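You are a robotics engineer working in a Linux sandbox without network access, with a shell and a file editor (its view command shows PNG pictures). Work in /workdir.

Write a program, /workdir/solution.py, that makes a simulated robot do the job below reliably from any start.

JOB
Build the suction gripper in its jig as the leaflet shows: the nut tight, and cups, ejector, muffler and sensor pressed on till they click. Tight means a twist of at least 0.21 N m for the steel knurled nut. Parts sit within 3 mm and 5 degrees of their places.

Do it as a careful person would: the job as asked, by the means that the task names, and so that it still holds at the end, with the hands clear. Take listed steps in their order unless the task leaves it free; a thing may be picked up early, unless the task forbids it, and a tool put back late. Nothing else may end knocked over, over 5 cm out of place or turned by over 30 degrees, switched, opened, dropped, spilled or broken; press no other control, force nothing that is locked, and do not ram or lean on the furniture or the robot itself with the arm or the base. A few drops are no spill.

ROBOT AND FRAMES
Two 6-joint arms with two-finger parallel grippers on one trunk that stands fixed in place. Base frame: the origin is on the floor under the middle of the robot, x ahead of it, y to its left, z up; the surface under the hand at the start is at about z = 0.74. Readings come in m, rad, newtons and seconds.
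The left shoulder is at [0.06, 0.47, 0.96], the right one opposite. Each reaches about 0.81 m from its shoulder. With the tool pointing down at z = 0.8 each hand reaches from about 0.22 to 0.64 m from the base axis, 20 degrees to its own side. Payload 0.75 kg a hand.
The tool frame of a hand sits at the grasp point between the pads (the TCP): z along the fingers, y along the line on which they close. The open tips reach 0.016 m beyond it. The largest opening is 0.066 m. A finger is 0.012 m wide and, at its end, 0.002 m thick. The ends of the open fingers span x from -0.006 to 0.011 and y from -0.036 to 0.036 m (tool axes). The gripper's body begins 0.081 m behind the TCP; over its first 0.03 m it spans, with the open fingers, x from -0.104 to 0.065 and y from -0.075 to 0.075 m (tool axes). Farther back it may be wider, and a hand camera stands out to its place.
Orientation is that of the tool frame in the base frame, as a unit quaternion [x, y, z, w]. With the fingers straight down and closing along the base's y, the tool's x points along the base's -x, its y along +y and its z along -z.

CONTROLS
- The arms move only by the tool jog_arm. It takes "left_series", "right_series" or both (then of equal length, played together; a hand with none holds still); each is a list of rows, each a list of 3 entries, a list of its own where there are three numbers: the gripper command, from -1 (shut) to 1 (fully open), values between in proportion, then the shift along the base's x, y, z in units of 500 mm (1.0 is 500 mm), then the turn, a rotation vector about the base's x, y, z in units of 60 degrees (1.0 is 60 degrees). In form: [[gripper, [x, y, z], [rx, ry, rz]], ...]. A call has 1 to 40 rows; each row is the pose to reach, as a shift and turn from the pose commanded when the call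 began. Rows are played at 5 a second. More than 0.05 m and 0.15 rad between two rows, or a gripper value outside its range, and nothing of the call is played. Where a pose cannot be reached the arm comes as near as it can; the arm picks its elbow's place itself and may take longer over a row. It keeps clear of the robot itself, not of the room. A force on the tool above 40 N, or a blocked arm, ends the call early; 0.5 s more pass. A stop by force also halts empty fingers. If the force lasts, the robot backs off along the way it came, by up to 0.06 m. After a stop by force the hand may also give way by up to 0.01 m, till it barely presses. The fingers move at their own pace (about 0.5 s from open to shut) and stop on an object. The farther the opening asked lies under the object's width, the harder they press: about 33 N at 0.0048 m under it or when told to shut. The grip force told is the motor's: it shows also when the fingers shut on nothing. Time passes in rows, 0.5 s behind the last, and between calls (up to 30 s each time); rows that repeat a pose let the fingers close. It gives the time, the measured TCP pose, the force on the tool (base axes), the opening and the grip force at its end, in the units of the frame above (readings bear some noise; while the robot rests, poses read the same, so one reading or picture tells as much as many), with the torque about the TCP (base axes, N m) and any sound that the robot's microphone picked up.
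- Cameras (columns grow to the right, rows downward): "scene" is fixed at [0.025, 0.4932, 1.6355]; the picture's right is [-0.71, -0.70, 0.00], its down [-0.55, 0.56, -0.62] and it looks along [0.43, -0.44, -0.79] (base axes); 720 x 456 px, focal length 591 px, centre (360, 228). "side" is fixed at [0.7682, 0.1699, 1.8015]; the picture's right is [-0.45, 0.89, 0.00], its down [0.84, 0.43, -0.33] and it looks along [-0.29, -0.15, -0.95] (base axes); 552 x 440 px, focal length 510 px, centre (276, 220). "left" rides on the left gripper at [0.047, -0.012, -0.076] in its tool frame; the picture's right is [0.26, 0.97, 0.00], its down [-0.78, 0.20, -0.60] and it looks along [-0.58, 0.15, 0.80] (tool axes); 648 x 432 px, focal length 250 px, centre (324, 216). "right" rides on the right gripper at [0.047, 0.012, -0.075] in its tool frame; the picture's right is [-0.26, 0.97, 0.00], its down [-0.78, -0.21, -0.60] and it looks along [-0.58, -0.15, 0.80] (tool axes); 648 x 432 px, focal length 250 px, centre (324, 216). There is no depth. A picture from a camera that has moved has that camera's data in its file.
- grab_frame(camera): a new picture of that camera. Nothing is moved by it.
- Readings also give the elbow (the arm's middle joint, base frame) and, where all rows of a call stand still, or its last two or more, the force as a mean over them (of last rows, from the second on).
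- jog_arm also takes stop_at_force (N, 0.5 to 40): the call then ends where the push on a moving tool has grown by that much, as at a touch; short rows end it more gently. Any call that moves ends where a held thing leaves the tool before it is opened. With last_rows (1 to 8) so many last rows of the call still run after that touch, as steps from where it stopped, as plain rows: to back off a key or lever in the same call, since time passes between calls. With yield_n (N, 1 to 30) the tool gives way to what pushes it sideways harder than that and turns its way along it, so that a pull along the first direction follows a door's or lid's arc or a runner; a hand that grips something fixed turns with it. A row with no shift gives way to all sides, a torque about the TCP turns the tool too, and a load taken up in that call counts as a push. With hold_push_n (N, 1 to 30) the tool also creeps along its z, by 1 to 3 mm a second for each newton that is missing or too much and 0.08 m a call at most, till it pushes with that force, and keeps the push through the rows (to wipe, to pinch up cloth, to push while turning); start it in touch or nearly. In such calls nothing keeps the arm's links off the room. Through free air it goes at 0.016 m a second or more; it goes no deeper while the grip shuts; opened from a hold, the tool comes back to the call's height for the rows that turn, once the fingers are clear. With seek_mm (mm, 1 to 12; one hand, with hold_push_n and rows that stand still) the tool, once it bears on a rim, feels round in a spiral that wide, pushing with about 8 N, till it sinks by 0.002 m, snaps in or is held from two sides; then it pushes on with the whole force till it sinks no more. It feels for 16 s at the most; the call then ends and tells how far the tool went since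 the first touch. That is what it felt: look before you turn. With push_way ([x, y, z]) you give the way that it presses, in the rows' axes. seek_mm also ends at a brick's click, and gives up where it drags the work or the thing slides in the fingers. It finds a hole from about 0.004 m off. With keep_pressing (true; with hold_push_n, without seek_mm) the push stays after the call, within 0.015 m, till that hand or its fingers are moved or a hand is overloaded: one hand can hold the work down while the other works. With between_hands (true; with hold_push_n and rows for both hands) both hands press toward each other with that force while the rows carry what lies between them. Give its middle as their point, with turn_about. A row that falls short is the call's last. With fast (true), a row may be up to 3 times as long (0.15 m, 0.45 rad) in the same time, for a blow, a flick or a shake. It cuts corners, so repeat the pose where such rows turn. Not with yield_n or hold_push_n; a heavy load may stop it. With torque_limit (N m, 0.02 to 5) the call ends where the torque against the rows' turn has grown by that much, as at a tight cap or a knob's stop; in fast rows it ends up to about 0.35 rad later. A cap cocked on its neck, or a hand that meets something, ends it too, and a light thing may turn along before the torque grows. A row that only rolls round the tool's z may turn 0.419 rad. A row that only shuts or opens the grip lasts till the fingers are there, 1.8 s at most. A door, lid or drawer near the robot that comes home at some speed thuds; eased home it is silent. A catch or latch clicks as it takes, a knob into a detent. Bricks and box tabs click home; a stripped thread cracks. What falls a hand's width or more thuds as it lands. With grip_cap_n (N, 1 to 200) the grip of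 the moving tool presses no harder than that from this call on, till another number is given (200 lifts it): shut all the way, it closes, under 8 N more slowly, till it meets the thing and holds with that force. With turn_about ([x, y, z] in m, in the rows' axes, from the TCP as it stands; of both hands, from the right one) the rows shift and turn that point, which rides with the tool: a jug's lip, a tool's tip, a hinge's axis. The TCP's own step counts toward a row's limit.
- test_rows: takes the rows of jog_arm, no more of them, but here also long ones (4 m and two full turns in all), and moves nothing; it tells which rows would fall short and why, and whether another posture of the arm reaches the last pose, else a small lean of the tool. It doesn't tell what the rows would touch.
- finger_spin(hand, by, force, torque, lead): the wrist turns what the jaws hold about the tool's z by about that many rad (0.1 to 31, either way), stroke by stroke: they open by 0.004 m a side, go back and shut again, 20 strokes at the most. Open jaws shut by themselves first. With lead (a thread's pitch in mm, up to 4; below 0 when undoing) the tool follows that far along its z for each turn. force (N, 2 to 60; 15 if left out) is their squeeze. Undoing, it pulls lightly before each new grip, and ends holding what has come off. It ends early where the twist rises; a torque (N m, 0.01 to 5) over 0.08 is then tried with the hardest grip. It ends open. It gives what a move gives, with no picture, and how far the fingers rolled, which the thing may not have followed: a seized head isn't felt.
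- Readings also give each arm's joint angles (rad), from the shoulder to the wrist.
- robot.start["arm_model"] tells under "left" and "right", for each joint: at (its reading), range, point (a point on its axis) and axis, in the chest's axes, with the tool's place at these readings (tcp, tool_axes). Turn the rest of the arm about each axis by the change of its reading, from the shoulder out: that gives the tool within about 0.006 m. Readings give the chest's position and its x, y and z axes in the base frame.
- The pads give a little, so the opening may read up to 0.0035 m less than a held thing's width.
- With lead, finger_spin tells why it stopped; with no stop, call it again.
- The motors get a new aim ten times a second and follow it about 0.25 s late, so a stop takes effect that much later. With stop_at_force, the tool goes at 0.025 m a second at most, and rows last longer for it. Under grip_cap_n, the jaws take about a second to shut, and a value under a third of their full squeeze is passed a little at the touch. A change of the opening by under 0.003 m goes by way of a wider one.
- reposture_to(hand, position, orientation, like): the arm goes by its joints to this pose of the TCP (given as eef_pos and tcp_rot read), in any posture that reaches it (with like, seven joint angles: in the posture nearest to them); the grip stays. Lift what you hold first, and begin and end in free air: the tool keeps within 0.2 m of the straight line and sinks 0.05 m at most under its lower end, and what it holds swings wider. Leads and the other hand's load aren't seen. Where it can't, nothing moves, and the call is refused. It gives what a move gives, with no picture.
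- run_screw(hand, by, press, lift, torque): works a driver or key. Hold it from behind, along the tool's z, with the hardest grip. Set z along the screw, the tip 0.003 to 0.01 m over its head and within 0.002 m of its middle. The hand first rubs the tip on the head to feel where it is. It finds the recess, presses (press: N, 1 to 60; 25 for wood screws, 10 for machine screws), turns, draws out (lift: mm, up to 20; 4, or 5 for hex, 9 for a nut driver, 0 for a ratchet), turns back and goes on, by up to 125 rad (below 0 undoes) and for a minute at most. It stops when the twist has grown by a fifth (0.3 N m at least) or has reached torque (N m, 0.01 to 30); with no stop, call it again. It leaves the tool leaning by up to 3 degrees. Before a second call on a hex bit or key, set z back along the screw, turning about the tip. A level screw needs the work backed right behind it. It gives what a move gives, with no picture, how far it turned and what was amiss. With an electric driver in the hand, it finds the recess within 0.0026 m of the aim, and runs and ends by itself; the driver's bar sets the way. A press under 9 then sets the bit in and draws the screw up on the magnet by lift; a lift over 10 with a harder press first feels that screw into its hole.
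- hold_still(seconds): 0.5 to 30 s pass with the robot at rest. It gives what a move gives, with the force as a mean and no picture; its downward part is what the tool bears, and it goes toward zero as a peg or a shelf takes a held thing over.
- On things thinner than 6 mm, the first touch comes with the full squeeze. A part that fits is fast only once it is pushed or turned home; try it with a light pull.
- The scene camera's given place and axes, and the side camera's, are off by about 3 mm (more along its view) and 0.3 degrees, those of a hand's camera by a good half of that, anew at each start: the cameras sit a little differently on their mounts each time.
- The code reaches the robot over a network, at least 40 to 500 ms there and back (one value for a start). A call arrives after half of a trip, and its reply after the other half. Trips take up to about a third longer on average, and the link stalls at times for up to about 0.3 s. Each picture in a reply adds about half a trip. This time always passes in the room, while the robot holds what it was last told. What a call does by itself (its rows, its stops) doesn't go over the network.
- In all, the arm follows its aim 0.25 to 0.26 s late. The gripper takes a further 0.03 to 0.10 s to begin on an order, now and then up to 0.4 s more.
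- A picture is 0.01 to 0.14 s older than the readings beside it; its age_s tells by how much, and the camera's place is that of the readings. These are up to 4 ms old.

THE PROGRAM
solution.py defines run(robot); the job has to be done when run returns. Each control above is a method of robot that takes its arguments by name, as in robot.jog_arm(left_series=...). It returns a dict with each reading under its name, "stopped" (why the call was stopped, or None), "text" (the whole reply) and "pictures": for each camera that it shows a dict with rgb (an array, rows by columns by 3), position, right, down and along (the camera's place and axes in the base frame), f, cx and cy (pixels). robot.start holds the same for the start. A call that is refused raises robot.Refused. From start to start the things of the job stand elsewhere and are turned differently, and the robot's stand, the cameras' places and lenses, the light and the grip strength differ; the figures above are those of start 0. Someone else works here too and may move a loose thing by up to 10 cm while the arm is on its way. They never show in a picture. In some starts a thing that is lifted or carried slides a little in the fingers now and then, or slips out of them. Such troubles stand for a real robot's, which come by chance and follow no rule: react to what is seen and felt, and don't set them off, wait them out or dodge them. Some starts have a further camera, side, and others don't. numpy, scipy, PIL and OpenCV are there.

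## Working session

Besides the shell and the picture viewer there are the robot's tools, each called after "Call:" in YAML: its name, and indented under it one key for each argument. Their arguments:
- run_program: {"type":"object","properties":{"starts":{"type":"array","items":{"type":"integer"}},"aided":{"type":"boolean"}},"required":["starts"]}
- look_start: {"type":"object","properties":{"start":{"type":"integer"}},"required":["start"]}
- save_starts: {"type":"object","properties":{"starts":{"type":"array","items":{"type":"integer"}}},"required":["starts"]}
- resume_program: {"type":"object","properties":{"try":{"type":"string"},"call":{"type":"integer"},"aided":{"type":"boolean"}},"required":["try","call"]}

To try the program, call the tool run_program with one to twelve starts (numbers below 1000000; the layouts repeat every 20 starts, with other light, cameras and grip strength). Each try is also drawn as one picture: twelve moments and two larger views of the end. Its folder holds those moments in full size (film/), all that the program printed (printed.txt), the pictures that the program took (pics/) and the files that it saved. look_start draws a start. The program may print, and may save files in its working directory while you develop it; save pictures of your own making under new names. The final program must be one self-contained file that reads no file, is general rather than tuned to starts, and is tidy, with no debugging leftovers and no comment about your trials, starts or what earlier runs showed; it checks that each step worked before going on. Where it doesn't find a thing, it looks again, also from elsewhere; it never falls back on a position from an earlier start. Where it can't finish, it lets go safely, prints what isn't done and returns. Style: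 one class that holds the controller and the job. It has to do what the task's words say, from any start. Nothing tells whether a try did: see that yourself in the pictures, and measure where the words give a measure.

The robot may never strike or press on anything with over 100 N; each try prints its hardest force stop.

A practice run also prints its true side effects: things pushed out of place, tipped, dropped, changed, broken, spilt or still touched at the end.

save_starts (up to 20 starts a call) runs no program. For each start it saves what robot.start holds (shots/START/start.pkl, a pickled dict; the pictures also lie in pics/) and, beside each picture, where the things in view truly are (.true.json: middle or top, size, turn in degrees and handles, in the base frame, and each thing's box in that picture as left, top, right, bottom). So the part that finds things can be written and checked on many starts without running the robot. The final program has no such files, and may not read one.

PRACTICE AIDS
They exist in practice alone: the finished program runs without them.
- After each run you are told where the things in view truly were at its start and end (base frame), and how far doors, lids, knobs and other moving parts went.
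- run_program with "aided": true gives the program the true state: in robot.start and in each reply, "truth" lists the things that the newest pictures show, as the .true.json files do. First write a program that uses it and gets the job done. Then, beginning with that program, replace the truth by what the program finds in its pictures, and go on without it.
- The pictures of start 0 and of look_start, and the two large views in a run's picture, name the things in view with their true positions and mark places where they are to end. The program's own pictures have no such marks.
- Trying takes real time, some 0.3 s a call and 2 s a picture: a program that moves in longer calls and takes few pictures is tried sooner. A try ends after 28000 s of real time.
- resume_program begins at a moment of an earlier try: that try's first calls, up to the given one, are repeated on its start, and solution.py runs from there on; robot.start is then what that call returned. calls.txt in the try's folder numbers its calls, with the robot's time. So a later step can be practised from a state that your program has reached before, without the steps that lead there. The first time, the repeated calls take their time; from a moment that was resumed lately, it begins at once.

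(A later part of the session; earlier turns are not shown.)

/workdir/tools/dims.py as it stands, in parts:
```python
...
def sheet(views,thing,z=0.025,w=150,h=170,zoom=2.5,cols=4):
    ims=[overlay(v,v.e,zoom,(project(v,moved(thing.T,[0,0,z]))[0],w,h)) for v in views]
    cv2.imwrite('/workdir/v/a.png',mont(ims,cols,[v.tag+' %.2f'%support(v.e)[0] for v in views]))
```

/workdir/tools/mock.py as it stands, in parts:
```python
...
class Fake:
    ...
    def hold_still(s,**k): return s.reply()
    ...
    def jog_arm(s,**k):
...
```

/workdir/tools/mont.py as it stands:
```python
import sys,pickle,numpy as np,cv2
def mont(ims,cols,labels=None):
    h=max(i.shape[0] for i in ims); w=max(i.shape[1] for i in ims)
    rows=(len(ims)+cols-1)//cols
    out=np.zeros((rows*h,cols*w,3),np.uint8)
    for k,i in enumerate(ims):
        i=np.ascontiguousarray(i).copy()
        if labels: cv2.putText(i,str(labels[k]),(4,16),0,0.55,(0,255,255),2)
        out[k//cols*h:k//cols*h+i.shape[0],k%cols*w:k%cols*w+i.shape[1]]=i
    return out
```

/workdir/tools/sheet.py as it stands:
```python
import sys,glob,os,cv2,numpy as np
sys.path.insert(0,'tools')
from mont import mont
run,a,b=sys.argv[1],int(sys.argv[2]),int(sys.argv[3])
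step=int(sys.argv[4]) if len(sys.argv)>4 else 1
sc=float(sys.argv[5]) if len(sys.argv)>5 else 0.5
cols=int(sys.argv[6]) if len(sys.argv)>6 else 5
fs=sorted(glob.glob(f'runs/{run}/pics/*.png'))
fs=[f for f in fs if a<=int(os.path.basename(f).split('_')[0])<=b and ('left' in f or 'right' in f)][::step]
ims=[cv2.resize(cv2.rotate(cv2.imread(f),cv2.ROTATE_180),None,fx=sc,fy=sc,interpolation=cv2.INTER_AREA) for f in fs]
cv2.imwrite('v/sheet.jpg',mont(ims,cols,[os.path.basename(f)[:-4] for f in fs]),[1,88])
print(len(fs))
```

View /workdir/v/s228.jpg

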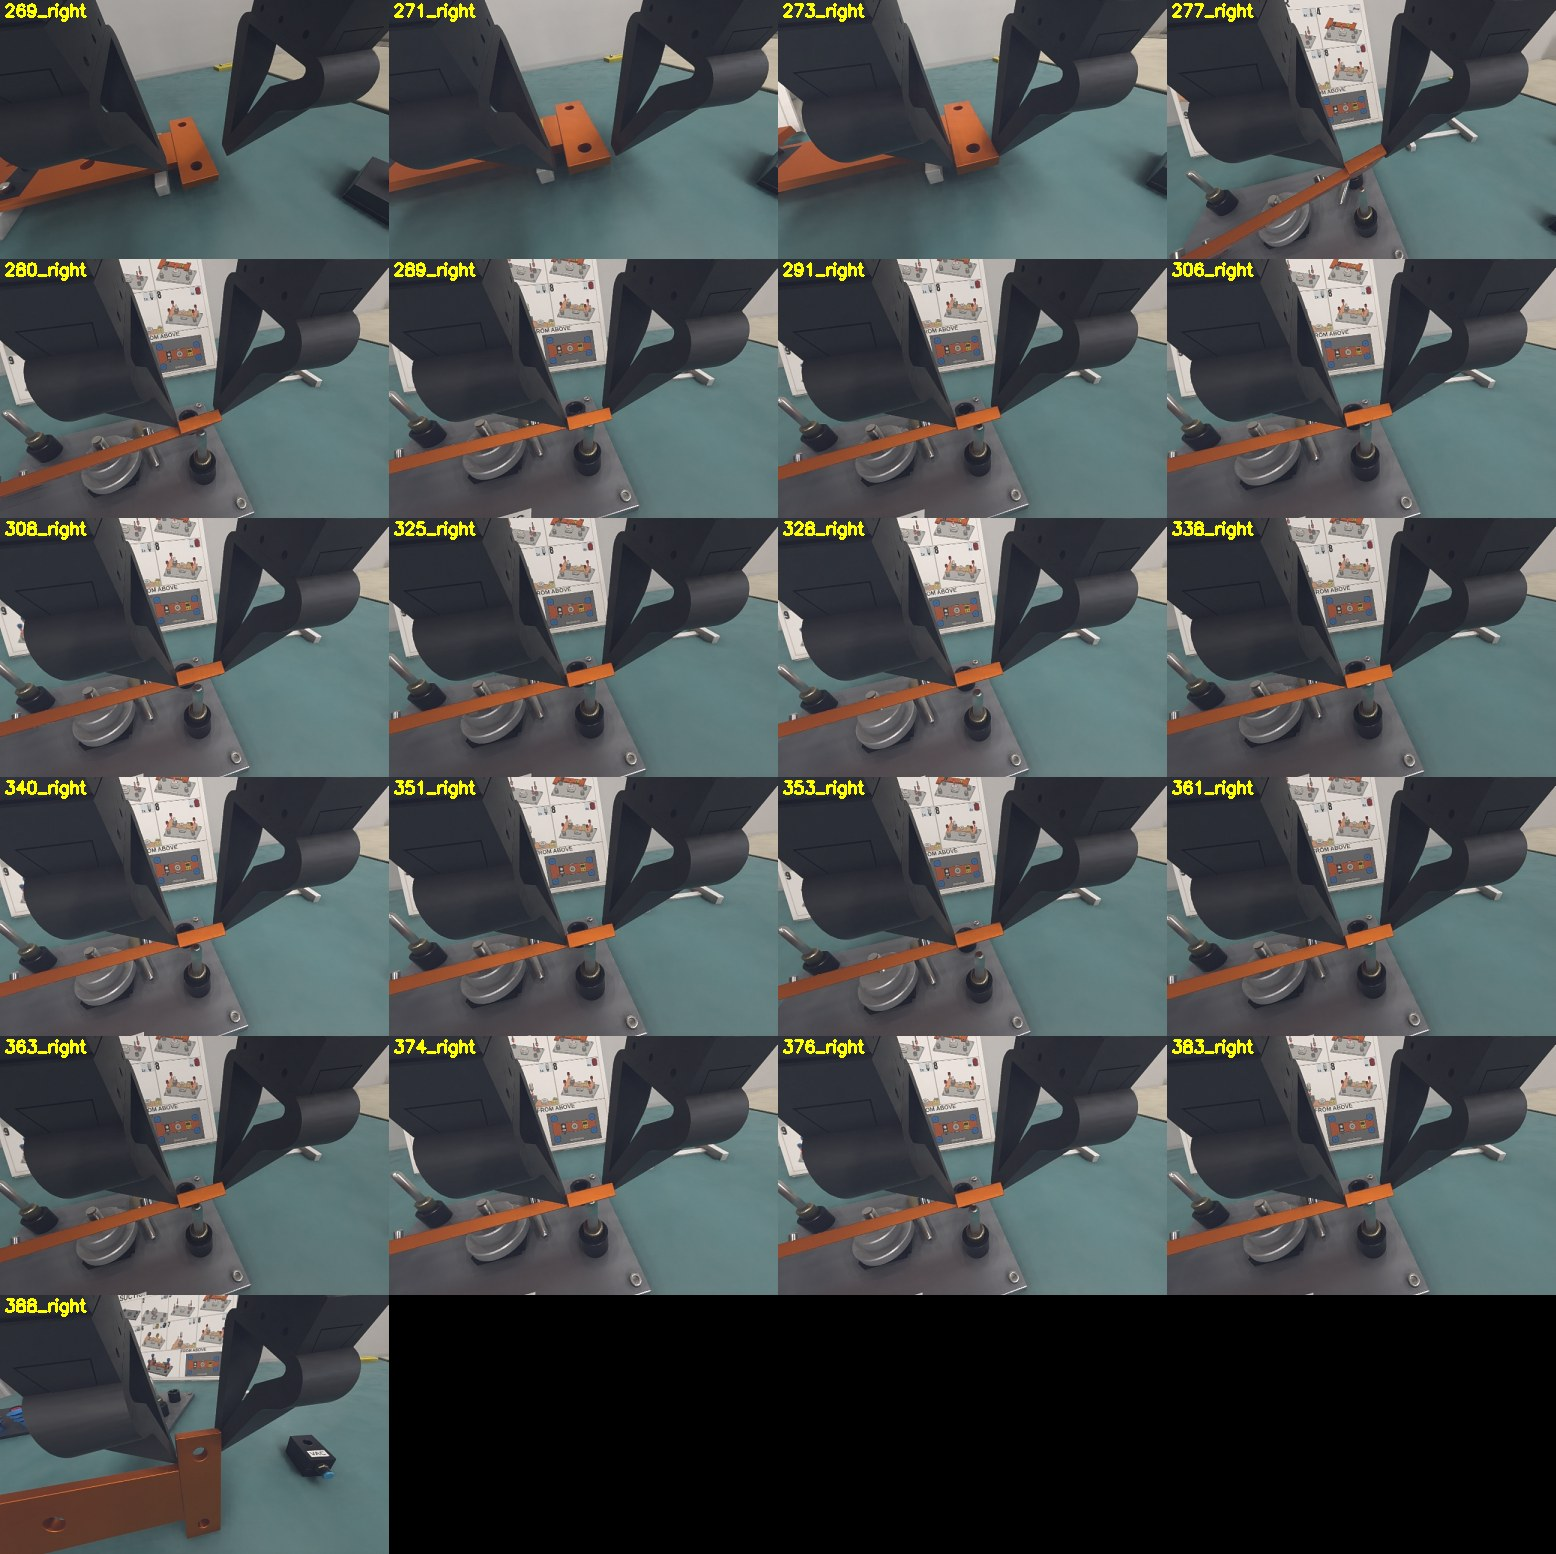

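View /workdir/runs/043_start230/film.png

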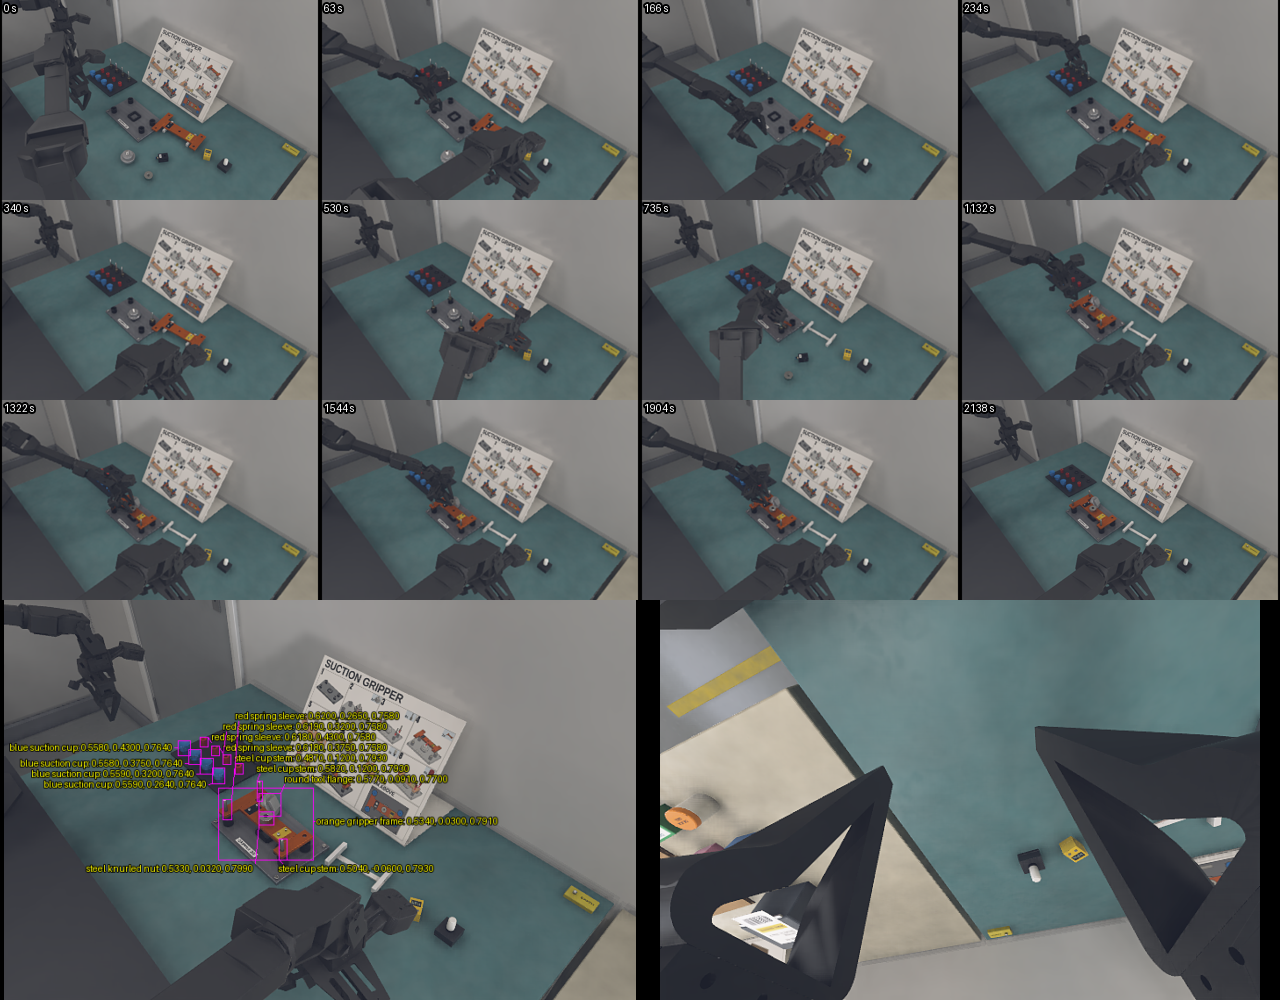

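```bash
cd /workdir; grep -n grab_frame runs/043_start230/calls.txt | awk '{print NR": call "$1" "$2}' | sed -n 60,110p | paste - - - - -; ls runs/043_start230/pics/*.png | sed -n 70,105p | xargs -n1 basename | paste - - - - - -; python3 tools/sheet.py 043_start230 232 330 1 0.5 5; cp v/sheet.jpg v/s230.jpg
```

```text
60: call 178:178 470.9	61: call 183:183 483.1	62: call 185:185 487.8	63: call 189:189 496.9	64: call 193:193 503.7
65: call 197:197 516.1	66: call 199:199 519.6	67: call 202:202 525.7	68: call 205:205 530.6	69: call 209:209 540.3
70: call 211:211 545.1	71: call 218:218 565.3	72: call 220:220 568.5	73: call 226:226 589.7	74: call 228:228 593.1
75: call 234:234 611.0	76: call 236:236 614.4	77: call 247:247 652.6	78: call 249:249 656.5	79: call 270:270 735.0
80: call 272:272 738.9	81: call 293:293 821.0	82: call 295:295 825.1	83: call 305:305 854.0	84: call 307:307 857.5
85: call 314:314 876.8	86: call 321:321 896.1	87: call 323:323 917.1	88: call 325:325 922.6	89: call 328:328 942.1
90: call 330:330 945.9	91: call 332:332 949.9	92: call 335:335 954.8	93: call 339:339 965.2	94: call 341:341 970.1
95: call 347:347 985.5	96: call 351:351 992.6	97: call 355:355 1003.0	98: call 357:357 1006.1	99: call 359:359 1010.0
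100: call 363:363 1016.8	101: call 368:368 1031.7	102: call 370:370 1036.2	103: call 372:372 1040.2	104: call 376:376 1047.4
105: call 378:378 1051.5	106: call 380:380 1057.0	107: call 383:383 1068.4	108: call 385:385 1073.6	109: call 387:387 1088.4
110: call 389:389 1091.9				
232_right.png	235_right.png	239_right.png	243_right.png	245_right.png	253_right.png
255_right.png	261_right.png	264_right.png	270_right.png	272_right.png	284_right.png
286_right.png	310_right.png	312_right.png	335_right.png	337_right.png	347_right.png
349_right.png	357_right.png	364_left.png	367_left.png	369_left.png	372_right.png
374_right.png	376_right.png	379_right.png	383_right.png	386_right.png	392_right.png
396_right.png	400_right.png	402_right.png	404_right.png	409_right.png	414_right.png
15
```

View /workdir/v/s230.jpg

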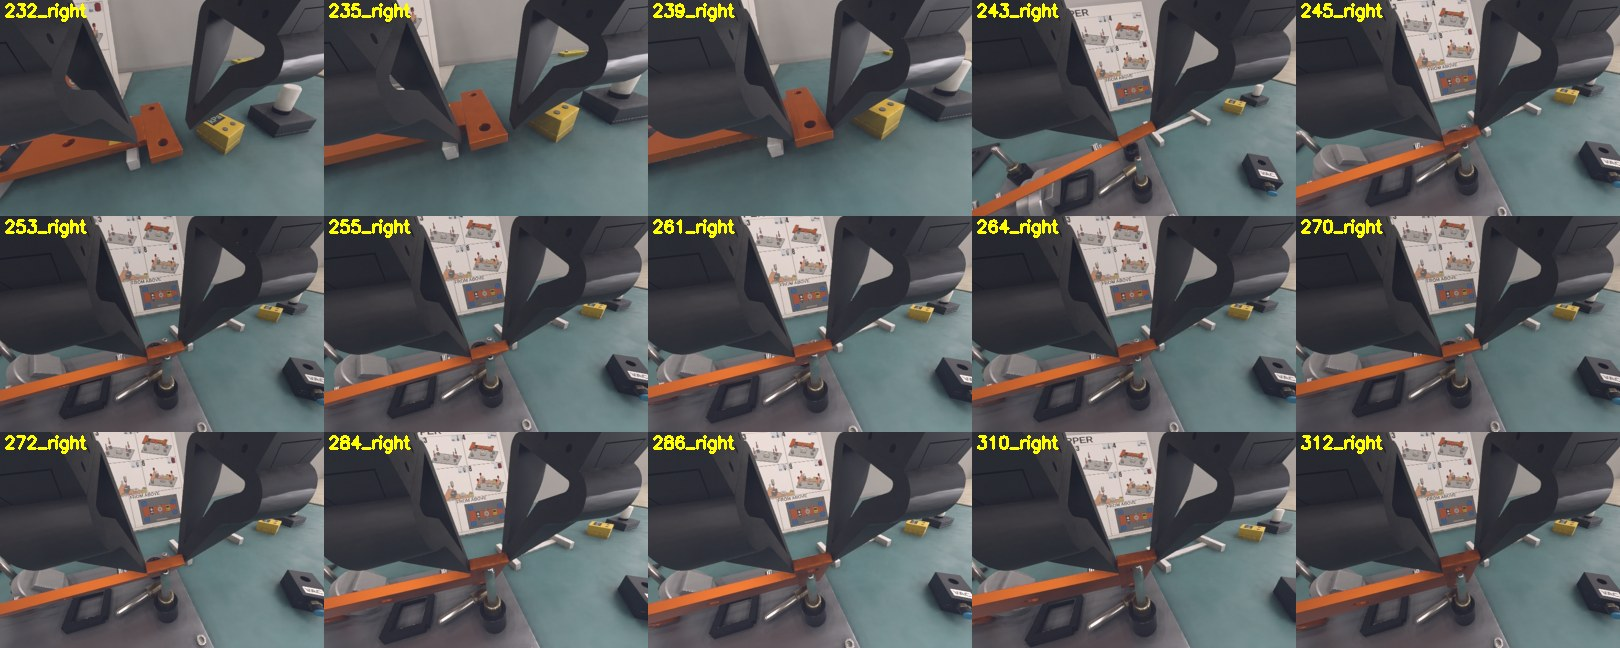

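```bash
cd /workdir
sed -n 236,248p runs/043_start228/calls.txt; sed -n 200,211p runs/043_start230/calls.txt; grep -n -A14 '"frame"' src/d_shapes.py | head -60; cat tools/devtail.py; cat exp13.py exp14.py
cat > solution.py <<'EOF'
def run(robot):
    print(robot.start["text"][:1500])
    def say(r):
        print(r["clock"], r["right_eef_pos"], r["right_opening"], r["right_grasp_force"], r["right_force"], r["right_moment"], [(t.get("name"), {k: v for k, v in t.items() if k not in ("name", "box")}) for t in r.get("truth", []) if "frame" in str(t.get("name"))])
    for k in range(3):
        say(robot.jog_arm(right_series=[[-1, [0, 0, 0.016 * i], [0, 0, 0]] for i in (1, 2, 3, 4, 4, 4)]))
        say(robot.grab_frame(camera="right"))
    for k in range(3):
        say(robot.hold_still(seconds=3))
        say(robot.grab_frame(camera="right"))
EOF
```

```text
236 699.3 s jog_arm
237 699.5 s grab_frame
238 702.9 s jog_arm
239 703.0 s grab_frame
240 705.1 s jog_arm
241 705.2 s grab_frame
242 708.3 s jog_arm
243 710.5 s jog_arm
244 714.3 s jog_arm
245 714.5 s grab_frame
246 718.9 s jog_arm
247 719.1 s grab_frame
248 722.4 s jog_arm
200 522.6 s jog_arm
201 525.4 s jog_arm
202 525.7 s grab_frame
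203 528.7 s jog_arm
204 530.3 s jog_arm
205 530.6 s grab_frame
206 533.9 s jog_arm
207 536.2 s jog_arm
208 540.0 s jog_arm
209 540.3 s grab_frame
210 544.8 s jog_arm
211 545.1 s grab_frame
68:    "frame": frame_shape(),
69-    "stand": stand_shape(),
70-    "ejector": ejector_shape(),
71-    "sensor": sensor_shape(),
72-    "holder": [block((-20, 20), (-20, 20), (0, 14), "black")],
73-    "flange": (turned([(9, 28), (19, 28), (20, 27), (20, 20), (33, 20), (34, 19)], "alloy")
74-               + turned([(34, 4.7), (52.3, 4.7), (54, 3.9)], "steel")),
75-    "stem": (turned([(0, 7.2), (1, 8), (21, 8), (22, 7)], "brass")
76-             + turned([(22, 3.95), (59.3, 3.95), (62, 2.2)], "steel")),
77-    "nut": (turned([(0, 9), (3.5, 9)], "hole", rims=False) + turned([(3.55, 15.9), (14.8, 15.9)], "steel")
78-            + disc(5.35, 14.8, "hole") + disc(9, 0.05, "steel") + disc(5.35, 0, "hole")),
79-    "muffler": (turned([(0, 3), (1.2, 3.85), (12, 3.85), (12, 7.6), (17.4, 7.6)], "black")
80-                + turned([(17.4, 7.5), (39.8, 7.5), (42.1, 6.1)], "steel")),
81-    "sleeve": turned([(0, 8.85), (19.6, 8.85)], "red") + disc(4.4, 19.6, "hole") + disc(4.4, 0, "hole"),
82-    "cup": (turned([(0, 8.4), (13, 8.4), (15.9, 14), (18, 10), (23.9, 15), (26.4, 10), (31, 15.6), (32, 15.6)], "blue")
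import pickle, time, traceback, os
np.set_printoptions(linewidth=200, suppress=True, precision=2)
U6 = np.array([MM] * 3 + [DEG] * 3)
RESUME = None; SEED = 0; WALL = 3600; T0 = time.time()
LOGF = open('log.txt', 'w')
def say(*a):
    print(*a, file=LOGF, flush=True)
def overlay(view, edges, zoom=1.5):
    im = cv2.resize(np.clip(view.image * min(2.0, 110 / view.image.mean()), 0, 255).astype(np.uint8)[..., ::-1], None, fx=zoom, fy=zoom, interpolation=cv2.INTER_CUBIC)
    if edges is not None and len(edges.points):
        px = edge_pixels(view, edges)[1]; m = getattr(edges, 'match', np.zeros(len(px)))
        for p, k in zip(px, m):
            cv2.circle(im, tuple(((p + 0.5) * zoom * 16 - 8).astype(int)), 8, (0, 255, 0) if k > 0.4 else (0, 0, 255), -1, cv2.LINE_AA, 4)
    return im[::-1, ::-1]
class Spy:
    def __init__(s, robot):
        s.r = robot; s.start = robot.start; s.Refused = robot.Refused; s.n = 0; s.truth = robot.start.get('truth'); s.pic = None; s.inject = None
        s.rng = np.random.default_rng(int(abs(sum(robot.start['pictures']['left']['rgb'][::37, ::41].ravel().astype(int)))) + SEED if 'pictures' in robot.start and 'left' in robot.start['pictures'] else SEED)
    def __getattr__(s, name):
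        def call(**kw):
            s.n += 1; injected = False
            if time.time() - T0 > WALL: raise TimeoutError('wall')
            if name == 'jog_arm' and s.inject:
                key = [k for k in kw if k.endswith('_series')][0]; rows = kw[key]
                if s.inject(key.split('_')[0], rows):
                    k = int(s.rng.integers(2, len(rows) - 2)); injected = True
                    kw[key] = rows[:k] + [[1.0, r[1], r[2]] for r in rows[k:k + 3]]
            try: r = getattr(s.r, name)(**kw)
            except s.Refused as e:
                say(s.n, name, 'REFUSED', e); raise
            if r.get('truth'): s.truth = r['truth']
            if injected: r = dict(r, stopped='injected', text=r['text'] + '\ninjected: left the tool')
            if name == 'grab_frame': s.pic = list(r['pictures'].values())[0]
            else:
                odd = [l for l in r['text'].split('\n') if not l.startswith(('left_', 'right_', 'chest', 'clock', 'left joints', 'right joints', 'truth', 'stops so far')) and l]
                if odd or r['stopped']: say('   #', s.n, name, r['stopped'], odd)
            if name == 'grab_frame' and 'heard' in r['text']: say('   #', s.n, name, r['text'])
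            return r
        return call
class Dev(GripperBuilder):
    def __init__(s, robot):
        s.moves = []; s.looks = []
        if RESUME:
            st = pickle.load(open(RESUME, 'rb')); s.__dict__.update(st['state']); s.robot = Spy(robot); s.robot.n = st['n']; s.clicked = s.balked = False; s.catches = getattr(s, 'catches', CATCHES); s.moves = []; s.looks = []
        else: super().__init__(Spy(robot))
    def state(s): return {k: v for k, v in s.__dict__.items() if k not in ('robot', 'moves', 'looks', 'view', 'reply', 'views')} | dict(views={})
    def checkpoint(s, tag):
        s.take_readings(s.robot.hold_still(seconds=0.5))
        pickle.dump(dict(state=s.state(), n=s.robot.n), open(f'cp_{s.robot.n}.pkl', 'wb')); say('=== checkpoint', tag, s.robot.n, 'clock', s.reply['clock'], 'cpu', round(time.process_time()), 'wall', round(time.time() - T0))
    def rec(s, kind, arm, q0, extra):
        s.moves.append((s.robot.n, kind, arm.side, q0, arm.q.copy(), arm.aim.copy(), extra, s.reply.get(arm.side + '_force'), s.reply.get(arm.side + '_moment'), arm.load.name if arm.load else None, s.reply['clock']))
    def jog(s, arm, aims, **k):
        q0, a0 = arm.q, arm.aim; ok = super().jog(arm, aims, **k); s.rec('jog', arm, q0, np.array([a0] + list(aims))); return ok
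    def travel(s, arm, goal):
        super().travel(arm, goal); say(s.robot.n, 'travel', arm.side, 'tcp', arm.hand.T[:3, 3] * 1e3, 'q', arm.q, 'miss', (arm.hand.T[:3, 3] - goal[:3, 3]) * 1e3, 't', s.reply['clock'])
    def glide(s, arm, goal, *a, **k):
        d = goal[:3, 3] - arm.hand.T[:3, 3]; ok = super().glide(arm, goal, *a, **k)
        say(s.robot.n, 'glide', arm.side, 'by', d * 1e3, 'miss', (arm.hand.T[:3, 3] - goal[:3, 3]) * 1e3, 'qerr', ((arm.q - joints_for(arm, goal, arm.q[3])) * 1e3).round(0), 'F', s.reply[arm.side + '_force']); return ok
    def nudge(s, arm, goal, point):
        m = lambda: np.r_[(moved(arm.hand.T, point) - moved(goal, point)).mean(0) * 1e3, (rotation_vector(arm.hand.T[:3, :3] @ goal[:3, :3].T) / DEG)[:3 * (len(point) > 1)]]
        a, q0 = m(), arm.q; ok = super().nudge(arm, goal, point)
        say(s.robot.n, 'nudge', a, '->', m(), 'want', ((arm.aim - s.aim_for(arm, q0)) * 1e3).round(0), 'got', ((arm.q - q0) * 1e3).round(0)); return ok
    def height_of(s, part, seat):
        s.seat = seat; return super().height_of(part, seat)
    def insert(s, arm, base, place):
        s.seat = placed(base) @ place; part = arm.load; s.tries = 0; ok = super().insert(arm, base, place)
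        H = arm.hand.T; h = rot_z(np.arctan2(-H[0, 1], H[1, 1]))
        say('note insert', part.name, arm.side, ok, 'tries', s.tries, 'end', (h.T @ (placed(part)[:3, 3] - (placed(base) @ place)[:3, 3]) * 1e3).round(1), 'lean', round(lean_of(placed(part)) / DEG, 1), 'call', s.robot.n); return ok
    def land(s, arm, guides, seat, *a):
        s.seat = seat(); s.tries += 1; return super().land(arm, guides, seat, *a)
    def set_down(s, arm, goal):
        s.seat = goal; part = arm.load; super().set_down(arm, goal); say('note set_down', part.name, 'lean', round(lean_of(goal) / DEG), s.last, s.true_of(part), 'call', s.robot.n)
    def release(s, arm, base, place):
        part = arm.load; ok = super().release(arm, base, place); say('note release', part.name, ok, s.last); return ok
    def find_again(s, part, expected=False):
        say('note find_again', part.name, 'call', s.robot.n, traceback.format_exc().strip().split('\n')[-1], s.true_of(part))
        if FINDCP: s.checkpoint('lost')
        super().find_again(part, expected); say('note found', placed(part)[:3, 3] * 1e3, 'lean', round(lean_of(placed(part)) / DEG), s.true_of(part))
    def nut_twist(s, arm, nut):
        t = super().nut_twist(arm, nut); say('note twist', round(t, 2), 'height', round((nut.T[2, 3] - NUT_HOME) * 1e3, 1), 'call', s.robot.n); return t
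    def swing(s, arm, nut, a, b, stepwise=False):
        t = super().swing(arm, nut, a, b, stepwise); say(s.robot.n, 'swing', round(b / DEG), t, 'F', s.reply[arm.side + '_force']); return t
    def evidence(s, view, thing, scene, wary=False):
        e = super().evidence(view, thing, scene, wary); thing.marks = e; return e
    def press_again(s, part):
        r = super().press_again(part); say('note press_again', part.name, r, 'catches', s.catches, 'of', len(s.pressed_on()), 'call', s.robot.n); return r
    def bear(s, arm, step, force, sway=False):
        h = lambda: (twist_between(s.seat, placed(arm.load)) / U6).round(1); a = h(); ok = super().bear(arm, step, force, sway)
        say(s.robot.n, 'bear', arm.load.name, round(force, 1), 'sway' * bool(sway), a[:3], '->', h(), 'F', s.reply[arm.side + '_force'], 'CLICK' * s.clicked); return ok
    def set_jaws(s, arm, o):
        super().set_jaws(arm, o); say(s.robot.n, 'jaws', round(o * 1e3, 1), '->', round(arm.opening * 1e3, 1), 'force', s.reply[arm.side + '_grasp_force'])
    def calibrate_camera(s, arm):
        n = s.robot.n; super().calibrate_camera(arm); say('mount', arm.side, s.robot.n - n, (arm.camera.T[:3, 3] - camera_mount(arm.side)[:3, 3]) * 1e3)
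    def survey(s):
        super().survey(); s.to_mine = np.eye(4); pairs = []
        for t in s.robot.start.get('truth') or []:
            c = [placed(p)[:3, 3] for p in s.named(t['name'].split()[-1])]
            if c: pairs.append((np.array(t['centre']), min(c, key=lambda p: np.hypot(*(p - t['centre'])[:2]))))
        if len(pairs) > 3:
            from scipy.optimize import least_squares
            A, B = np.array(pairs).transpose(1, 0, 2); f = lambda x: upright((x[0], x[1], 0), x[2])
            r = least_squares(lambda x: (moved(f(x), A) - B)[:, :2].ravel(), np.zeros(3), loss='cauchy', f_scale=0.01); r = least_squares(lambda x: (moved(f(x), A) - B)[:, :2].ravel(), r.x, loss='cauchy', f_scale=0.003)
            s.to_mine = f(r.x); say('to_mine', r.x * 1e3, np.median(np.abs(r.fun)) * 1e3)
    def true_of(s, thing):
        T = placed(thing); best = None
        for t in s.robot.truth or []:
            if t['name'].split()[-1] == thing.name:
                c = moved(T, [-.006 * (thing.name == 'ejector'), 0, t['size'][2] / 2 - .01 * (thing.name == 'muffler')]); d = moved(getattr(s, 'to_mine', np.eye(4)), t['centre']) - c
                if best is None or np.linalg.norm(d) < np.linalg.norm(best[0]): best = (d, t)
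        return '' if best is None else f"true {moved(getattr(s, 'to_mine', np.eye(4)), best[1]['centre']) * 1e3} yaw {best[1]['yaw'] + 90} tilt {best[1]['tilt']} d {best[0] * 1e3}"
    def look(s, arm, *things, view=None):
        view = view or s.picture(arm); T0 = arm.hand.T; pri = [t.prior for t in things]
        pre = pickle.dumps(dict(state=s.state(), side=arm.side, things=[[k for k, b in enumerate(s.things) if b is t][0] for t in things], pic=s.robot.pic)) if KEEP else None
        if pre: open(f'pre_{s.robot.n}.pkl', 'wb').write(pre)
        ok = super().look(arm, *things, view=view); e = getattr(view, 'edges', None); view.anchored = e is not None and any(b is s.jig for b in e.bodies)
        say(s.robot.n, 'look', arm.side, 'anch' if view.anchored else '', 'hand', twist_between(T0, arm.hand.T) / U6, 'sup %.2f' % support(e)[0] if e is not None and hasattr(e, 'match') else '')
        for t, p in zip(things, pri):
            s.last = ('seen' if t.seen else 'NOT SEEN', round(getattr(t, 'marks', 0), 2), (twist_between(p, t.T) / U6).round(1))
            say('      ', t.name, 'ok' if t.seen else 'NOT SEEN', np.array([getattr(t, 'marks', 0)]), 'v%.1f' % getattr(t, 'shown', 0), 'moved', twist_between(p, t.T) / U6, 'at', placed(t)[:3, 3] * 1e3, s.true_of(t))
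        s.looks.append((s.robot.n, arm.side, arm.q.copy(), arm.hand.T.copy(), view.anchored, arm.load.name if arm.load else None))
        cv2.imwrite(f'o_{s.robot.n:04d}.jpg', overlay(view, e), [1, 88]); return ok
    def match(s, view, thing, *a, **k):
        r = super().match(view, thing, *a, **k); say(s.robot.n, 'match', thing.name, [(round(m, 2), (T[:3, 3] * 1e3).round().tolist(), round(yaw_of(T) / DEG), round(lean_of(T) / DEG)) for m, T in r[:3]]); return r
    def identify(s, views, part, point):
        m, T = super().identify(views, part, point); say(s.robot.n, 'note identify', part.name, 'near', point * 1e3, round(m, 2), None if T is None else (T[:3, 3] * 1e3, round(lean_of(T) / DEG))); return m, T
    def shove(s, part):
        t = time.process_time(); say('note shove', part.name, 'call', s.robot.n); super().shove(part); say('note shoved', s.true_of(part), 'cpu', round(time.process_time() - t))
    def put_aside(s, arm):
        say('note put_aside', arm.load.name, 'call', s.robot.n); return super().put_aside(arm)
    def grip(s, part, plan):
        ok = super().grip(part, plan)
        if not ok or not stands(plan.start): say('note pick', part.name, ok, 'lean', round(lean_of(plan.start) / DEG), 'call', s.robot.n)
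        return ok
    def route(s, part, *a):
        t = time.process_time(); p = super().route(part, *a)
        if not np.isfinite(p.cost): say('note no route', part.name, 'cpu', round(time.process_time() - t, 1)); return p
        H = [T @ p.grasp.hand for T in (p.start, p.goal)]
        say('route', p.arm.side, part.name, round(p.cost, 1), 'final' if p.final else 'relay', 'tilt', np.array([np.arccos(-h[2, 2]) for h in H]) / DEG, 'heading', np.array([np.arctan2(-h[0, 1], h[1, 1]) for h in H]) / DEG, 'to', p.goal[:3, 3] * 1e3, 'cpu', round(time.process_time() - t, 1)); return p
    def read_boss(s, arm):
        super().read_boss(arm); say('boss yaw in jig', (yaw_of(placed(arm.load)) - yaw_of(s.jig.T)) / DEG % 90, s.true_of(arm.load))
CATCHES = 0; KEEP = True; FINDCP = True
def run(robot):
    b = Dev(robot)
    try: job(b)
    except Exception: say(traceback.format_exc()); print(traceback.format_exc()[-200:])
    pickle.dump(dict(moves=b.moves, looks=b.looks), open('rec.pkl', 'wb'))
    say('end', b.robot.n, 'cpu', round(time.process_time())); print('calls', b.robot.n)

def job(b):
    step=Dev.do_step; survey=Dev.survey; k=[0]
    def do_step(s,*a): step(s,*a); k[0]+=1; s.todo=k[0]+1; s.checkpoint(f'{k[0]}')
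    def do_survey(s): survey(s); s.todo=1; s.checkpoint('0')
    Dev.do_step=do_step; Dev.survey=do_survey
    b.build(); print('steps',k[0],'catches',b.catches)
class Enough(Exception): pass
def job(b):
    step=Dev.do_step; survey=Dev.survey; k=[0]
    def do_step(s,*a):
        step(s,*a); k[0]+=1; s.todo=k[0]+1; s.checkpoint(f'{k[0]}')
        if k[0]>=STEPS: raise Enough
    def do_survey(s): survey(s); s.todo=1; s.checkpoint('0')
    Dev.do_step=do_step; Dev.survey=do_survey
    try: b.build()
    except Enough: pass
    print('steps',k[0],'catches',b.catches)
STEPS=5
```

Call:
resume_program:
  try: "043_start228"
  call: 241
  aided: true

```text
start 228: the program crashed; ended at 707 s after 2 calls; force stops 0; side effects: gripper frame is still touched; picture: runs/044_start228/film.png
truly, at the start (base frame, m): round tool flange middle [0.465, -0.146, 0.767], turned -97.0 degrees; orange gripper frame middle [0.631, -0.243, 0.761], turned -97.0 degrees; steel cup stem middle [0.469, 0.423, 0.779], turned -63.0 degrees; red spring sleeve middle [0.415, 0.395, 0.758], turned -63.0 degrees; steel cup stem middle [0.494, 0.374, 0.779], turned -63.0 degrees; red spring sleeve middle [0.441, 0.346, 0.758], turned -63.0 degrees; steel cup stem middle [0.519, 0.325, 0.779], turned -63.0 degrees; red spring sleeve middle [0.466, 0.298, 0.758], turned -63.0 degrees; steel cup stem middle [0.545, 0.276, 0.779], turned -63.0 degrees; red spring sleeve middle [0.491, 0.249, 0.758], turned -63.0 degrees; blue suction cup middle [0.362, 0.368, 0.764], turned -63.0 degrees; blue suction cup middle [0.387, 0.319, 0.764], turned -63.0 degrees; blue suction cup middle [0.413, 0.27, 0.764], turned -63.0 degrees; blue suction cup middle [0.438, 0.221, 0.764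], turned -63.0 degrees; steel knurled nut middle [0.366, -0.171, 0.747], turned -57.0 degrees; black vacuum ejector middle [0.426, -0.275, 0.752], turned -76.0 degrees
truly, at the end (base frame, m): round tool flange middle [0.535, 0.03, 0.777], turned 180.0 degrees; orange gripper frame middle [0.623, -0.246, 0.766], turned -97.0 degrees; steel cup stem middle [0.487, 0.12, 0.793], turned -105.0 degrees; red spring sleeve middle [0.415, 0.395, 0.758], turned -62.0 degrees; steel cup stem middle [0.583, 0.12, 0.793], turned -87.0 degrees; red spring sleeve middle [0.44, 0.347, 0.758], turned -62.0 degrees; steel cup stem middle [0.504, -0.06, 0.793], turned -120.0 degrees; red spring sleeve middle [0.466, 0.298, 0.758], turned -62.0 degrees; steel cup stem middle [0.566, -0.06, 0.793], turned -120.0 degrees; red spring sleeve middle [0.491, 0.249, 0.758], turned -62.0 degrees; blue suction cup middle [0.361, 0.368, 0.764], turned -62.0 degrees; blue suction cup middle [0.387, 0.319, 0.764], turned -62.0 degrees; blue suction cup middle [0.412, 0.27, 0.764], turned -62.0 degrees; blue suction cup middle [0.438, 0.221, 0.764], turned -62.0 degrees; steel knurled nut middle [0.366, -0.171, 0.747], turned -57.0 degrees; black vacuum ejector middle [0.426, -0.275, 0.752], turned -76.0 degrees
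taken
707.2 [0.5782, -0.3282, 0.7833] 0.0277 20.6 [-0.9, -0.4, -11.1] [-0.17, -0.19, 0.09] [('orange gripper frame', {'centre': [0.623, -0.246, 0.766], 'size': [0.208, 0.122, 0.015], 'yaw': -97.0, 'tilt': 5, 'foot_top_z': [0.75, 0.783]})]
Traceback (most recent call last):
  File "solution.py", line 7, in run
    say(robot.grab_frame(camera="right"))
    ~~~^^^^^^^^^^^^^^^^^^^^^^^^^^^^^^^^^^
  File "solution.py", line 4, in say
    print(r["clock"], r["right_eef_pos"], r["right_opening"], r["right_grasp_force"], r["right_force"], r["right_moment"], [(t.get("name"), {k: v for k, v in t.items() if k not in ("name", "box")}) for t in r.get("truth", []) if "frame" in str(t.get("name"))])
          ~^^^^^^^^^
KeyError: 'clock'
```

```bash
cd /workdir; cat solution.py | head -20; cat runs/044_start228/printed.txt | head; for d in runs/038_* runs/032_* runs/031_* runs/040* runs/042*; do [ -f $d/log.txt ] && echo $d $(grep -A14 'route right frame\|route left frame' $d/log.txt | grep 'jaws 0.0' | head -1) ; done; sed -n 1,67p src/d_shapes.py
```

```text
def run(robot):
    print(robot.start["text"][:1500])
    def say(r):
        print(r["clock"], r["right_eef_pos"], r["right_opening"], r["right_grasp_force"], r["right_force"], r["right_moment"], [(t.get("name"), {k: v for k, v in t.items() if k not in ("name", "box")}) for t in r.get("truth", []) if "frame" in str(t.get("name"))])
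    for k in range(3):
        say(robot.jog_arm(right_series=[[-1, [0, 0, 0.016 * i], [0, 0, 0]] for i in (1, 2, 3, 4, 4, 4)]))
        say(robot.grab_frame(camera="right"))
    for k in range(3):
        say(robot.hold_still(seconds=3))
        say(robot.grab_frame(camera="right"))
taken
707.2 [0.5782, -0.3282, 0.7833] 0.0277 20.6 [-0.9, -0.4, -11.1] [-0.17, -0.19, 0.09] [('orange gripper frame', {'centre': [0.623, -0.246, 0.766], 'size': [0.208, 0.122, 0.015], 'yaw': -97.0, 'tilt': 5, 'foot_top_z': [0.75, 0.783]})]
Traceback (most recent call last):
  File "solution.py", line 7, in run
    say(robot.grab_frame(camera="right"))
    ~~~^^^^^^^^^^^^^^^^^^^^^^^^^^^^^^^^^^
runs/040_start213
runs/042_start130 222 jaws 0.0 -> 27.9 force 21.3
runs/042_start131
runs/042_start133 229 jaws 0.0 -> 27.7 force 20.4
runs/042_start137


# ---------------------------------------------------------------- the things, in mm from the middle of their foot

TABLE = 0.74
STEM_PLACES = [(31, -90), (-31, -90), (48, 90), (-48, 90)]
TRAY_COLUMNS = (-82.5, -27.5, 27.5, 82.5)


def mark(x, y, z, stuff):
    return block(x, y, (z - 0.1, z + 0.1), stuff)


def slab(x, y, height, stuff):
    """A plate whose sides lie in shadow."""
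    return [block((-x, x), (-y, y), (height - 0.5, height), stuff),
            block((0.3 - x, x - 0.3), (0.3 - y, y - 0.3), (0, height - 0.5), "hole", foot=False)]


def jig_shape():
    shape = slab(76, 122, 10, "plate") + [mark((-68, -56), (-35.2, 35.2), 10, "white")]
    for at in STEM_PLACES:
        shape += turned([(10, 12.7), (31.2, 12.7)], "black", at)
    for side in (1, -1):
        for inner, z in ((15.6, (10, 16.3)), (17.1, (16.3, 17.8))):
            wall = sorted((side * inner, side * 23.25))
            shape += [block(wall, (-20, 20), z, "black"), block((-20, 20), wall, z, "black")]
        for y in (113, -113):
            shape += turned([(10, 4.1), (12.5, 4.1)], "steel", (side * 66.9, y))
    return shape


def tray_shape():
    rings = [turned([(8, 11.75), (14.1, 11.75)], "hole", (60, y))[0] for y in TRAY_COLUMNS]
    return slab(90, 114.5, 8, "tray") + rings


def frame_shape():
    shape = [block((-22, 22), (-76, 76), (0, 8), "orange"), block((-61, 61), (76, 104), (0, 8), "orange"),
             block((-44, 44), (-104, -76), (0, 8), "orange")] + disc(5.4, 8, "hole")
    for at in STEM_PLACES:
        shape += disc(4.7, 8, "hole", at)
    for y, stuff in ((52, "black"), (-52, "yellow")):
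        shape.append(mark((-18, 18), (y - 11, y + 11), 8, stuff))
        for x, radius in ((-10, 3.5), (11, 2.4)):
            shape += turned([(8, radius), (13.8, radius), (15, radius - 1.2)], "steel", (x, y))
    return shape


def stand_shape():
    rails = [block((-35, 35), y, (0, 14), "white") for y in ((-65, -55), (55, 65))]
    return rails + [block((-6, 6), (-55, 55), (0, 3), "white")]


def ejector_shape():
    return ([block((-18.65, 18.65), (-11.8, 11.8), (0, 25), "black"), mark((-14.9, -6.5), (-8.2, 8.2), 25, "white"),
             block((-31, -19), (-5.5, 5.5), (10.5, 21.5), "finger", foot=False)])


def sensor_shape():
    return ([block((-17.85, 17.85), (-12.9, 12.9), (0, 23.8), "yellow"), mark((0, 12.6), (-9.9, 9.9), 23.8, "black")]
            + disc(2.7, 24.1, "hole", (-9.6, 6.05)) + disc(2.7, 24.1, "hole", (-9.6, -6.05)))


SHAPES = {
    "jig": jig_shape(),
    "tray": tray_shape(),
```

```bash
cd /workdir; cp src_043/solution_final.txt solution.py; for d in runs/038_* runs/032_* runs/031_* runs/029_* runs/042*; do [ -f $d/log.txt ] && echo $d $(grep -A40 'route right frame\|route left frame' $d/log.txt | grep 'route.*frame\|jaws 0.0' | head -2 | cut -c1-75) $(grep -A60 'route right frame\|route left frame' $d/log.txt | grep -A14 'jaws 0.0' | grep ' frame ' | sed -n 2p | cut -c1-100); done | grep jaws; grep -A45 'route right frame' runs/042_start133/log.txt | head -60 | cut -c1-230
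```

```text
runs/029_start10 route right frame 2.5 final tilt [21.96 22. ] heading [13.63 4.42] to [54 200 jaws 0.0 -> 27.6 force 33.6 frame ok [0.77] v0.2 moved [ 0.22 -0.03 -0.17 0.01 -0.11 0.02] at [540.48 33.76 866.03] tr
runs/029_start11 route right frame 2.9 final tilt [21.96 22. ] heading [3.81 1.09] to [546. 208 jaws 0.0 -> 27.4 force 30.8 frame ok [0.69] v0.2 moved [ 0.11 -0.01 -0.12 0.01 -0.01 0.02] at [539.4 24.42 863.06] tr
runs/029_start13 route right frame 2.3 final tilt [21.99 22. ] heading [12.62 -0.7 ] to [53 208 jaws 0.0 -> 27.7 force 29.2 frame ok [0.59] v0.2 moved [-0.09 -0.17 -3.34 -1.14 1.9 0.05] at [530.96 19.05 863.57] tr
runs/029_start4 route right frame 2.7 final tilt [18.01 18. ] heading [-4.77 -0.58] to [53 235 jaws 0.0 -> 27.8 force 28.9 frame ok [0.68] v0.2 moved [-0.03 0. 0.01 0.22 0.11 0.07] at [532.71 34.87 865.09] tr
runs/029_start6 route right frame 2.7 final tilt [17.96 18. ] heading [-10.32 -0.21] to [ 226 jaws 0.0 -> 27.4 force 32.6 frame ok [0.72] v0.2 moved [-0.17 0.1 -0.98 -0.08 0.71 0.25] at [534.43 25.9 865.06] tr
runs/029_start8 route right frame 2.8 final tilt [21.98 22. ] heading [-8. -1.15] to [53 257 jaws 0.0 -> 27.8 force 33.2 frame ok [0.61] v0.2 moved [ 0.17 -0.09 -0.26 0.12 0.03 -0.01] at [530.69 28.63 863.67] tr
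runs/029_start9 route right frame 2.8 final tilt [25.98 26. ] heading [ 4.16 -2.13] to [53 277 jaws 0.0 -> 27.6 force 32.8 frame ok [0.65] v0.2 moved [ 0.15 0. -0.13 0.05 -0.13 0.04] at [530.96 33.5 862.82] tr
runs/042_start130 route right frame 3.9 final tilt [21.97 22. ] heading [15.74 6.54] to [54 222 jaws 0.0 -> 27.9 force 21.3 frame ok [0.69] v0.2 moved [ 0.32 -0.23 -2.77 -1.01 1.26 -0.1 ] at [536.42 36.58 860.86] tr
runs/042_start131 route right frame 4.2 final tilt [21.99 22. ] heading [3.98 1.05] to [542. 240 jaws 0.0 -> 27.4 force 31.8 frame ok [0.55] v0.3 moved [-0.14 -0.12 -0.47 -0.09 0.38 0.07] at [534.27 28.79 863.31] tr
runs/042_start133 route right frame 3.6 final tilt [21.97 22. ] heading [12.27 -1.06] to [54 229 jaws 0.0 -> 27.7 force 20.4 frame ok [0.6] v0.3 moved [-0.98 -0.14 -5.72 -1.94 3.87 0.32] at [534.32 13.16 858.63] tru
runs/042_start137 route right frame 4.3 final tilt [21.99 22. ] heading [ 2.81 -1.33] to [53 258 jaws 0.0 -> 27.4 force 33.2 frame ok [0.76] v0.2 moved [ 0.19 0. -0.27 -0.04 0.03 -0.04] at [527.53 36.14 864.97] tr
route right frame 3.6 final tilt [21.97 22.  ] heading [12.27 -1.06] to [541.82  12.07 784.  ] cpu 0.2
220 travel left tcp [363.23 433.13 950.54] q [-0.08 -0.19  2.16 -0.01  1.11 -0.07] miss [-0.77  0.55 -0.46] t 511.1
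221 travel right tcp [ 606.26 -297.14  848.02] q [ 0.37  0.64  1.38 -0.1   0.7   0.16] miss [ 0.3  -1.2   2.72] t 515.5
222 look right  hand [ 0.1   0.08 -0.06  0.07 -0.04 -0.02] sup 0.87
       frame ok [0.79] v0.8 moved [ 0.75 -0.47  0.    0.02  0.06  0.11] at [ 636.24 -197.74  753.95] true [ 635.74 -196.7   761.  ] yaw 13.0 tilt 0 d [-0.51  1.03 -0.45]
223 glide right by [ 10.6    3.02 -54.33] miss [-0.17 -1.02  1.59] qerr [-1. -5.  5. -3. -2.  6.] F [-4.4, -2.7, -1.5]
224 look right  hand [-0.03  0.02 -0.1   0.04  0.07 -0.01] sup 0.80
       frame ok [0.68] v0.4 moved [-0.09  0.12 -0.    0.04 -0.04  0.08] at [ 636.12 -197.64  753.95] true [ 635.74 -196.7   761.  ] yaw 13.0 tilt 0 d [-0.39  0.94 -0.45]
225 glide right by [  4.35   1.91 -22.57] miss [-0.89  1.02  0.57] qerr [ 1. -3.  3.  5.  0. -2.] F [-3.9, -1.6, -0.5]
226 look right  hand [-0.03  0.03 -0.16  0.03  0.11 -0.01] sup 0.88
       frame ok [0.79] v0.2 moved [ 0.38 -0.11 -0.01  0.05 -0.1  -0.09] at [ 636.51 -197.66  753.94] true [ 635.74 -196.7   761.  ] yaw 13.0 tilt 0 d [-0.77  0.98 -0.44]
227 nudge [-1.33  0.91  1.01] -> [0.12 1.1  2.04] want [ 0. -0. -0. -8. -4.  8.] got [ 0. -0. -1. -4. -4.  2.]
228 nudge [0.12 1.1  2.04] -> [-1.02  0.31  0.3 ] want [-0.  3. -0. -5.  2.  7.] got [-0.  2. -0. -0.  5.  2.]
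229 jaws 0.0 -> 27.7 force 20.4
230 look right  hand [ 0.07 -0.02 -0.05  0.    0.03 -0.  ] sup 0.83
       frame ok [0.74] v0.2 moved [ 0.09  0.02  0.    0.   -0.04  0.07] at [ 636.6  -197.62  753.94] true [ 635.74 -196.7   762.  ] yaw 13.0 tilt 0 d [-0.84  0.94  0.56]
231 glide right by [ 0.  0. 25.] miss [ 1.43 -0.23 -1.85] qerr [ 0.  6. -4. -8. -5. 11.] F [3.2, 0.7, -5.1]
232 glide right by [ 0.  0. 75.] miss [ 0.97  0.67 -1.76] qerr [ -0.   3.   1.   2. -10.  -1.] F [-0.5, 1.6, -11.1]
233 travel right tcp [496.46 -75.42 882.44] q [ 0.88  0.76  1.05 -0.34  1.07  0.96] miss [0.26 1.33 1.31] t 536.6
234 look right anch hand [-0.33 -0.91  1.01 -0.22 -0.02  0.05] sup 0.82
       frame ok [0.6] v0.3 moved [-0.98 -0.14 -5.72 -1.94  3.87  0.32] at [534.32  13.16 858.63] true [534.21  15.   867.  ] yaw 0.0 tilt 4 d [-0.6   1.67  0.89]
235 glide right by [  4.77  -2.18 -34.2 ] miss [0.85 1.03 0.15] qerr [-1.  1. -3.  4. -4.  0.] F [4.1, 5.1, -3.2]
236 look right anch hand [-0.28  0.27 -0.07  0.1  -0.03 -0.06] sup 0.82
       frame ok [0.64] v0.3 moved [-0.03  0.02 -0.21 -0.07  0.22  0.02] at [541.73  12.82 829.04] true [541.2   13.88 837.  ] yaw 0.0 tilt 0 d [-0.55  1.09  0.46]
237 nudge [0.76 1.6  0.04 0.18 0.16 0.04] -> [ 0.49  0.24 -0.19 -0.07  0.31 -0.13] want [-0. -0.  0. -0.  7.  0.] got [-0. -1.  0. -0.  6.  1.]
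238 bear frame 1.2  [-0.4 -0.6 44.8] -> [-0.6  0.4 36.6 -0.2  0.4  0.2] F [2.7, 2.9, 2.7] 
239 bear frame 2.0  [-0.6  0.4 36.6] -> [-1.5  0.  20.3 -0.3  0.5  0.3] F [-5.5, -5.9, 2.2] 
240 bear frame 2.0  [-1.5  0.  20.3] -> [-0.4 -0.7  6.1 -0.3  0.4  0.2] F [2.9, 3.2, 1.6] 
241 bear frame 2.0  [-0.4 -0.7  6.1] -> [ 0.  -0.4 -0.7 -0.1  0.3  0.1] F [4.7, 5.8, 3.6] 
242 look right anch hand [-0.33  0.49 -0.82  0.27  0.09 -0.03] sup 0.78
       frame ok [0.7] v0.2 moved [ 0.22 -0.06  0.84  0.19 -0.44 -0.16] at [541.63  11.78 783.51] true [541.18  12.88 792.  ] yaw 0.0 tilt 0 d [-0.46  1.08  0.99]
note insert frame right True tries 1 end [-0.2 -0.3 -0.5] lean 0.2 call 242
244 jaws 40.0 -> 39.7 force 0.0
245 glide right by [-10.86  -0.14  48.81] miss [-1.24 -3.15 -2.17] qerr [-2. -0.  6.  2.  8. -3.] F [-4.8, -6.2, -3.5]
246 look right anch hand [ 0.62 -0.12  0.25 -0.11  0.05  0.13] sup 0.85
       frame ok [0.78] v0.5 moved [-0.85 -0.65 -0.03  0.05  0.26  0.04] at [540.96  11.43 783.97] true [541.16  11.88 791.  ] yaw 0.0 tilt 0 d [ 0.17  0.46 -0.47]
note release frame True ('seen', 0.78, array([-0.8, -0.6, -0. ,  0. ,  0.3,  0. ]))
=== checkpoint 6 247 clock 562.2 cpu 162 wall 763
end 247 cpu 162
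```

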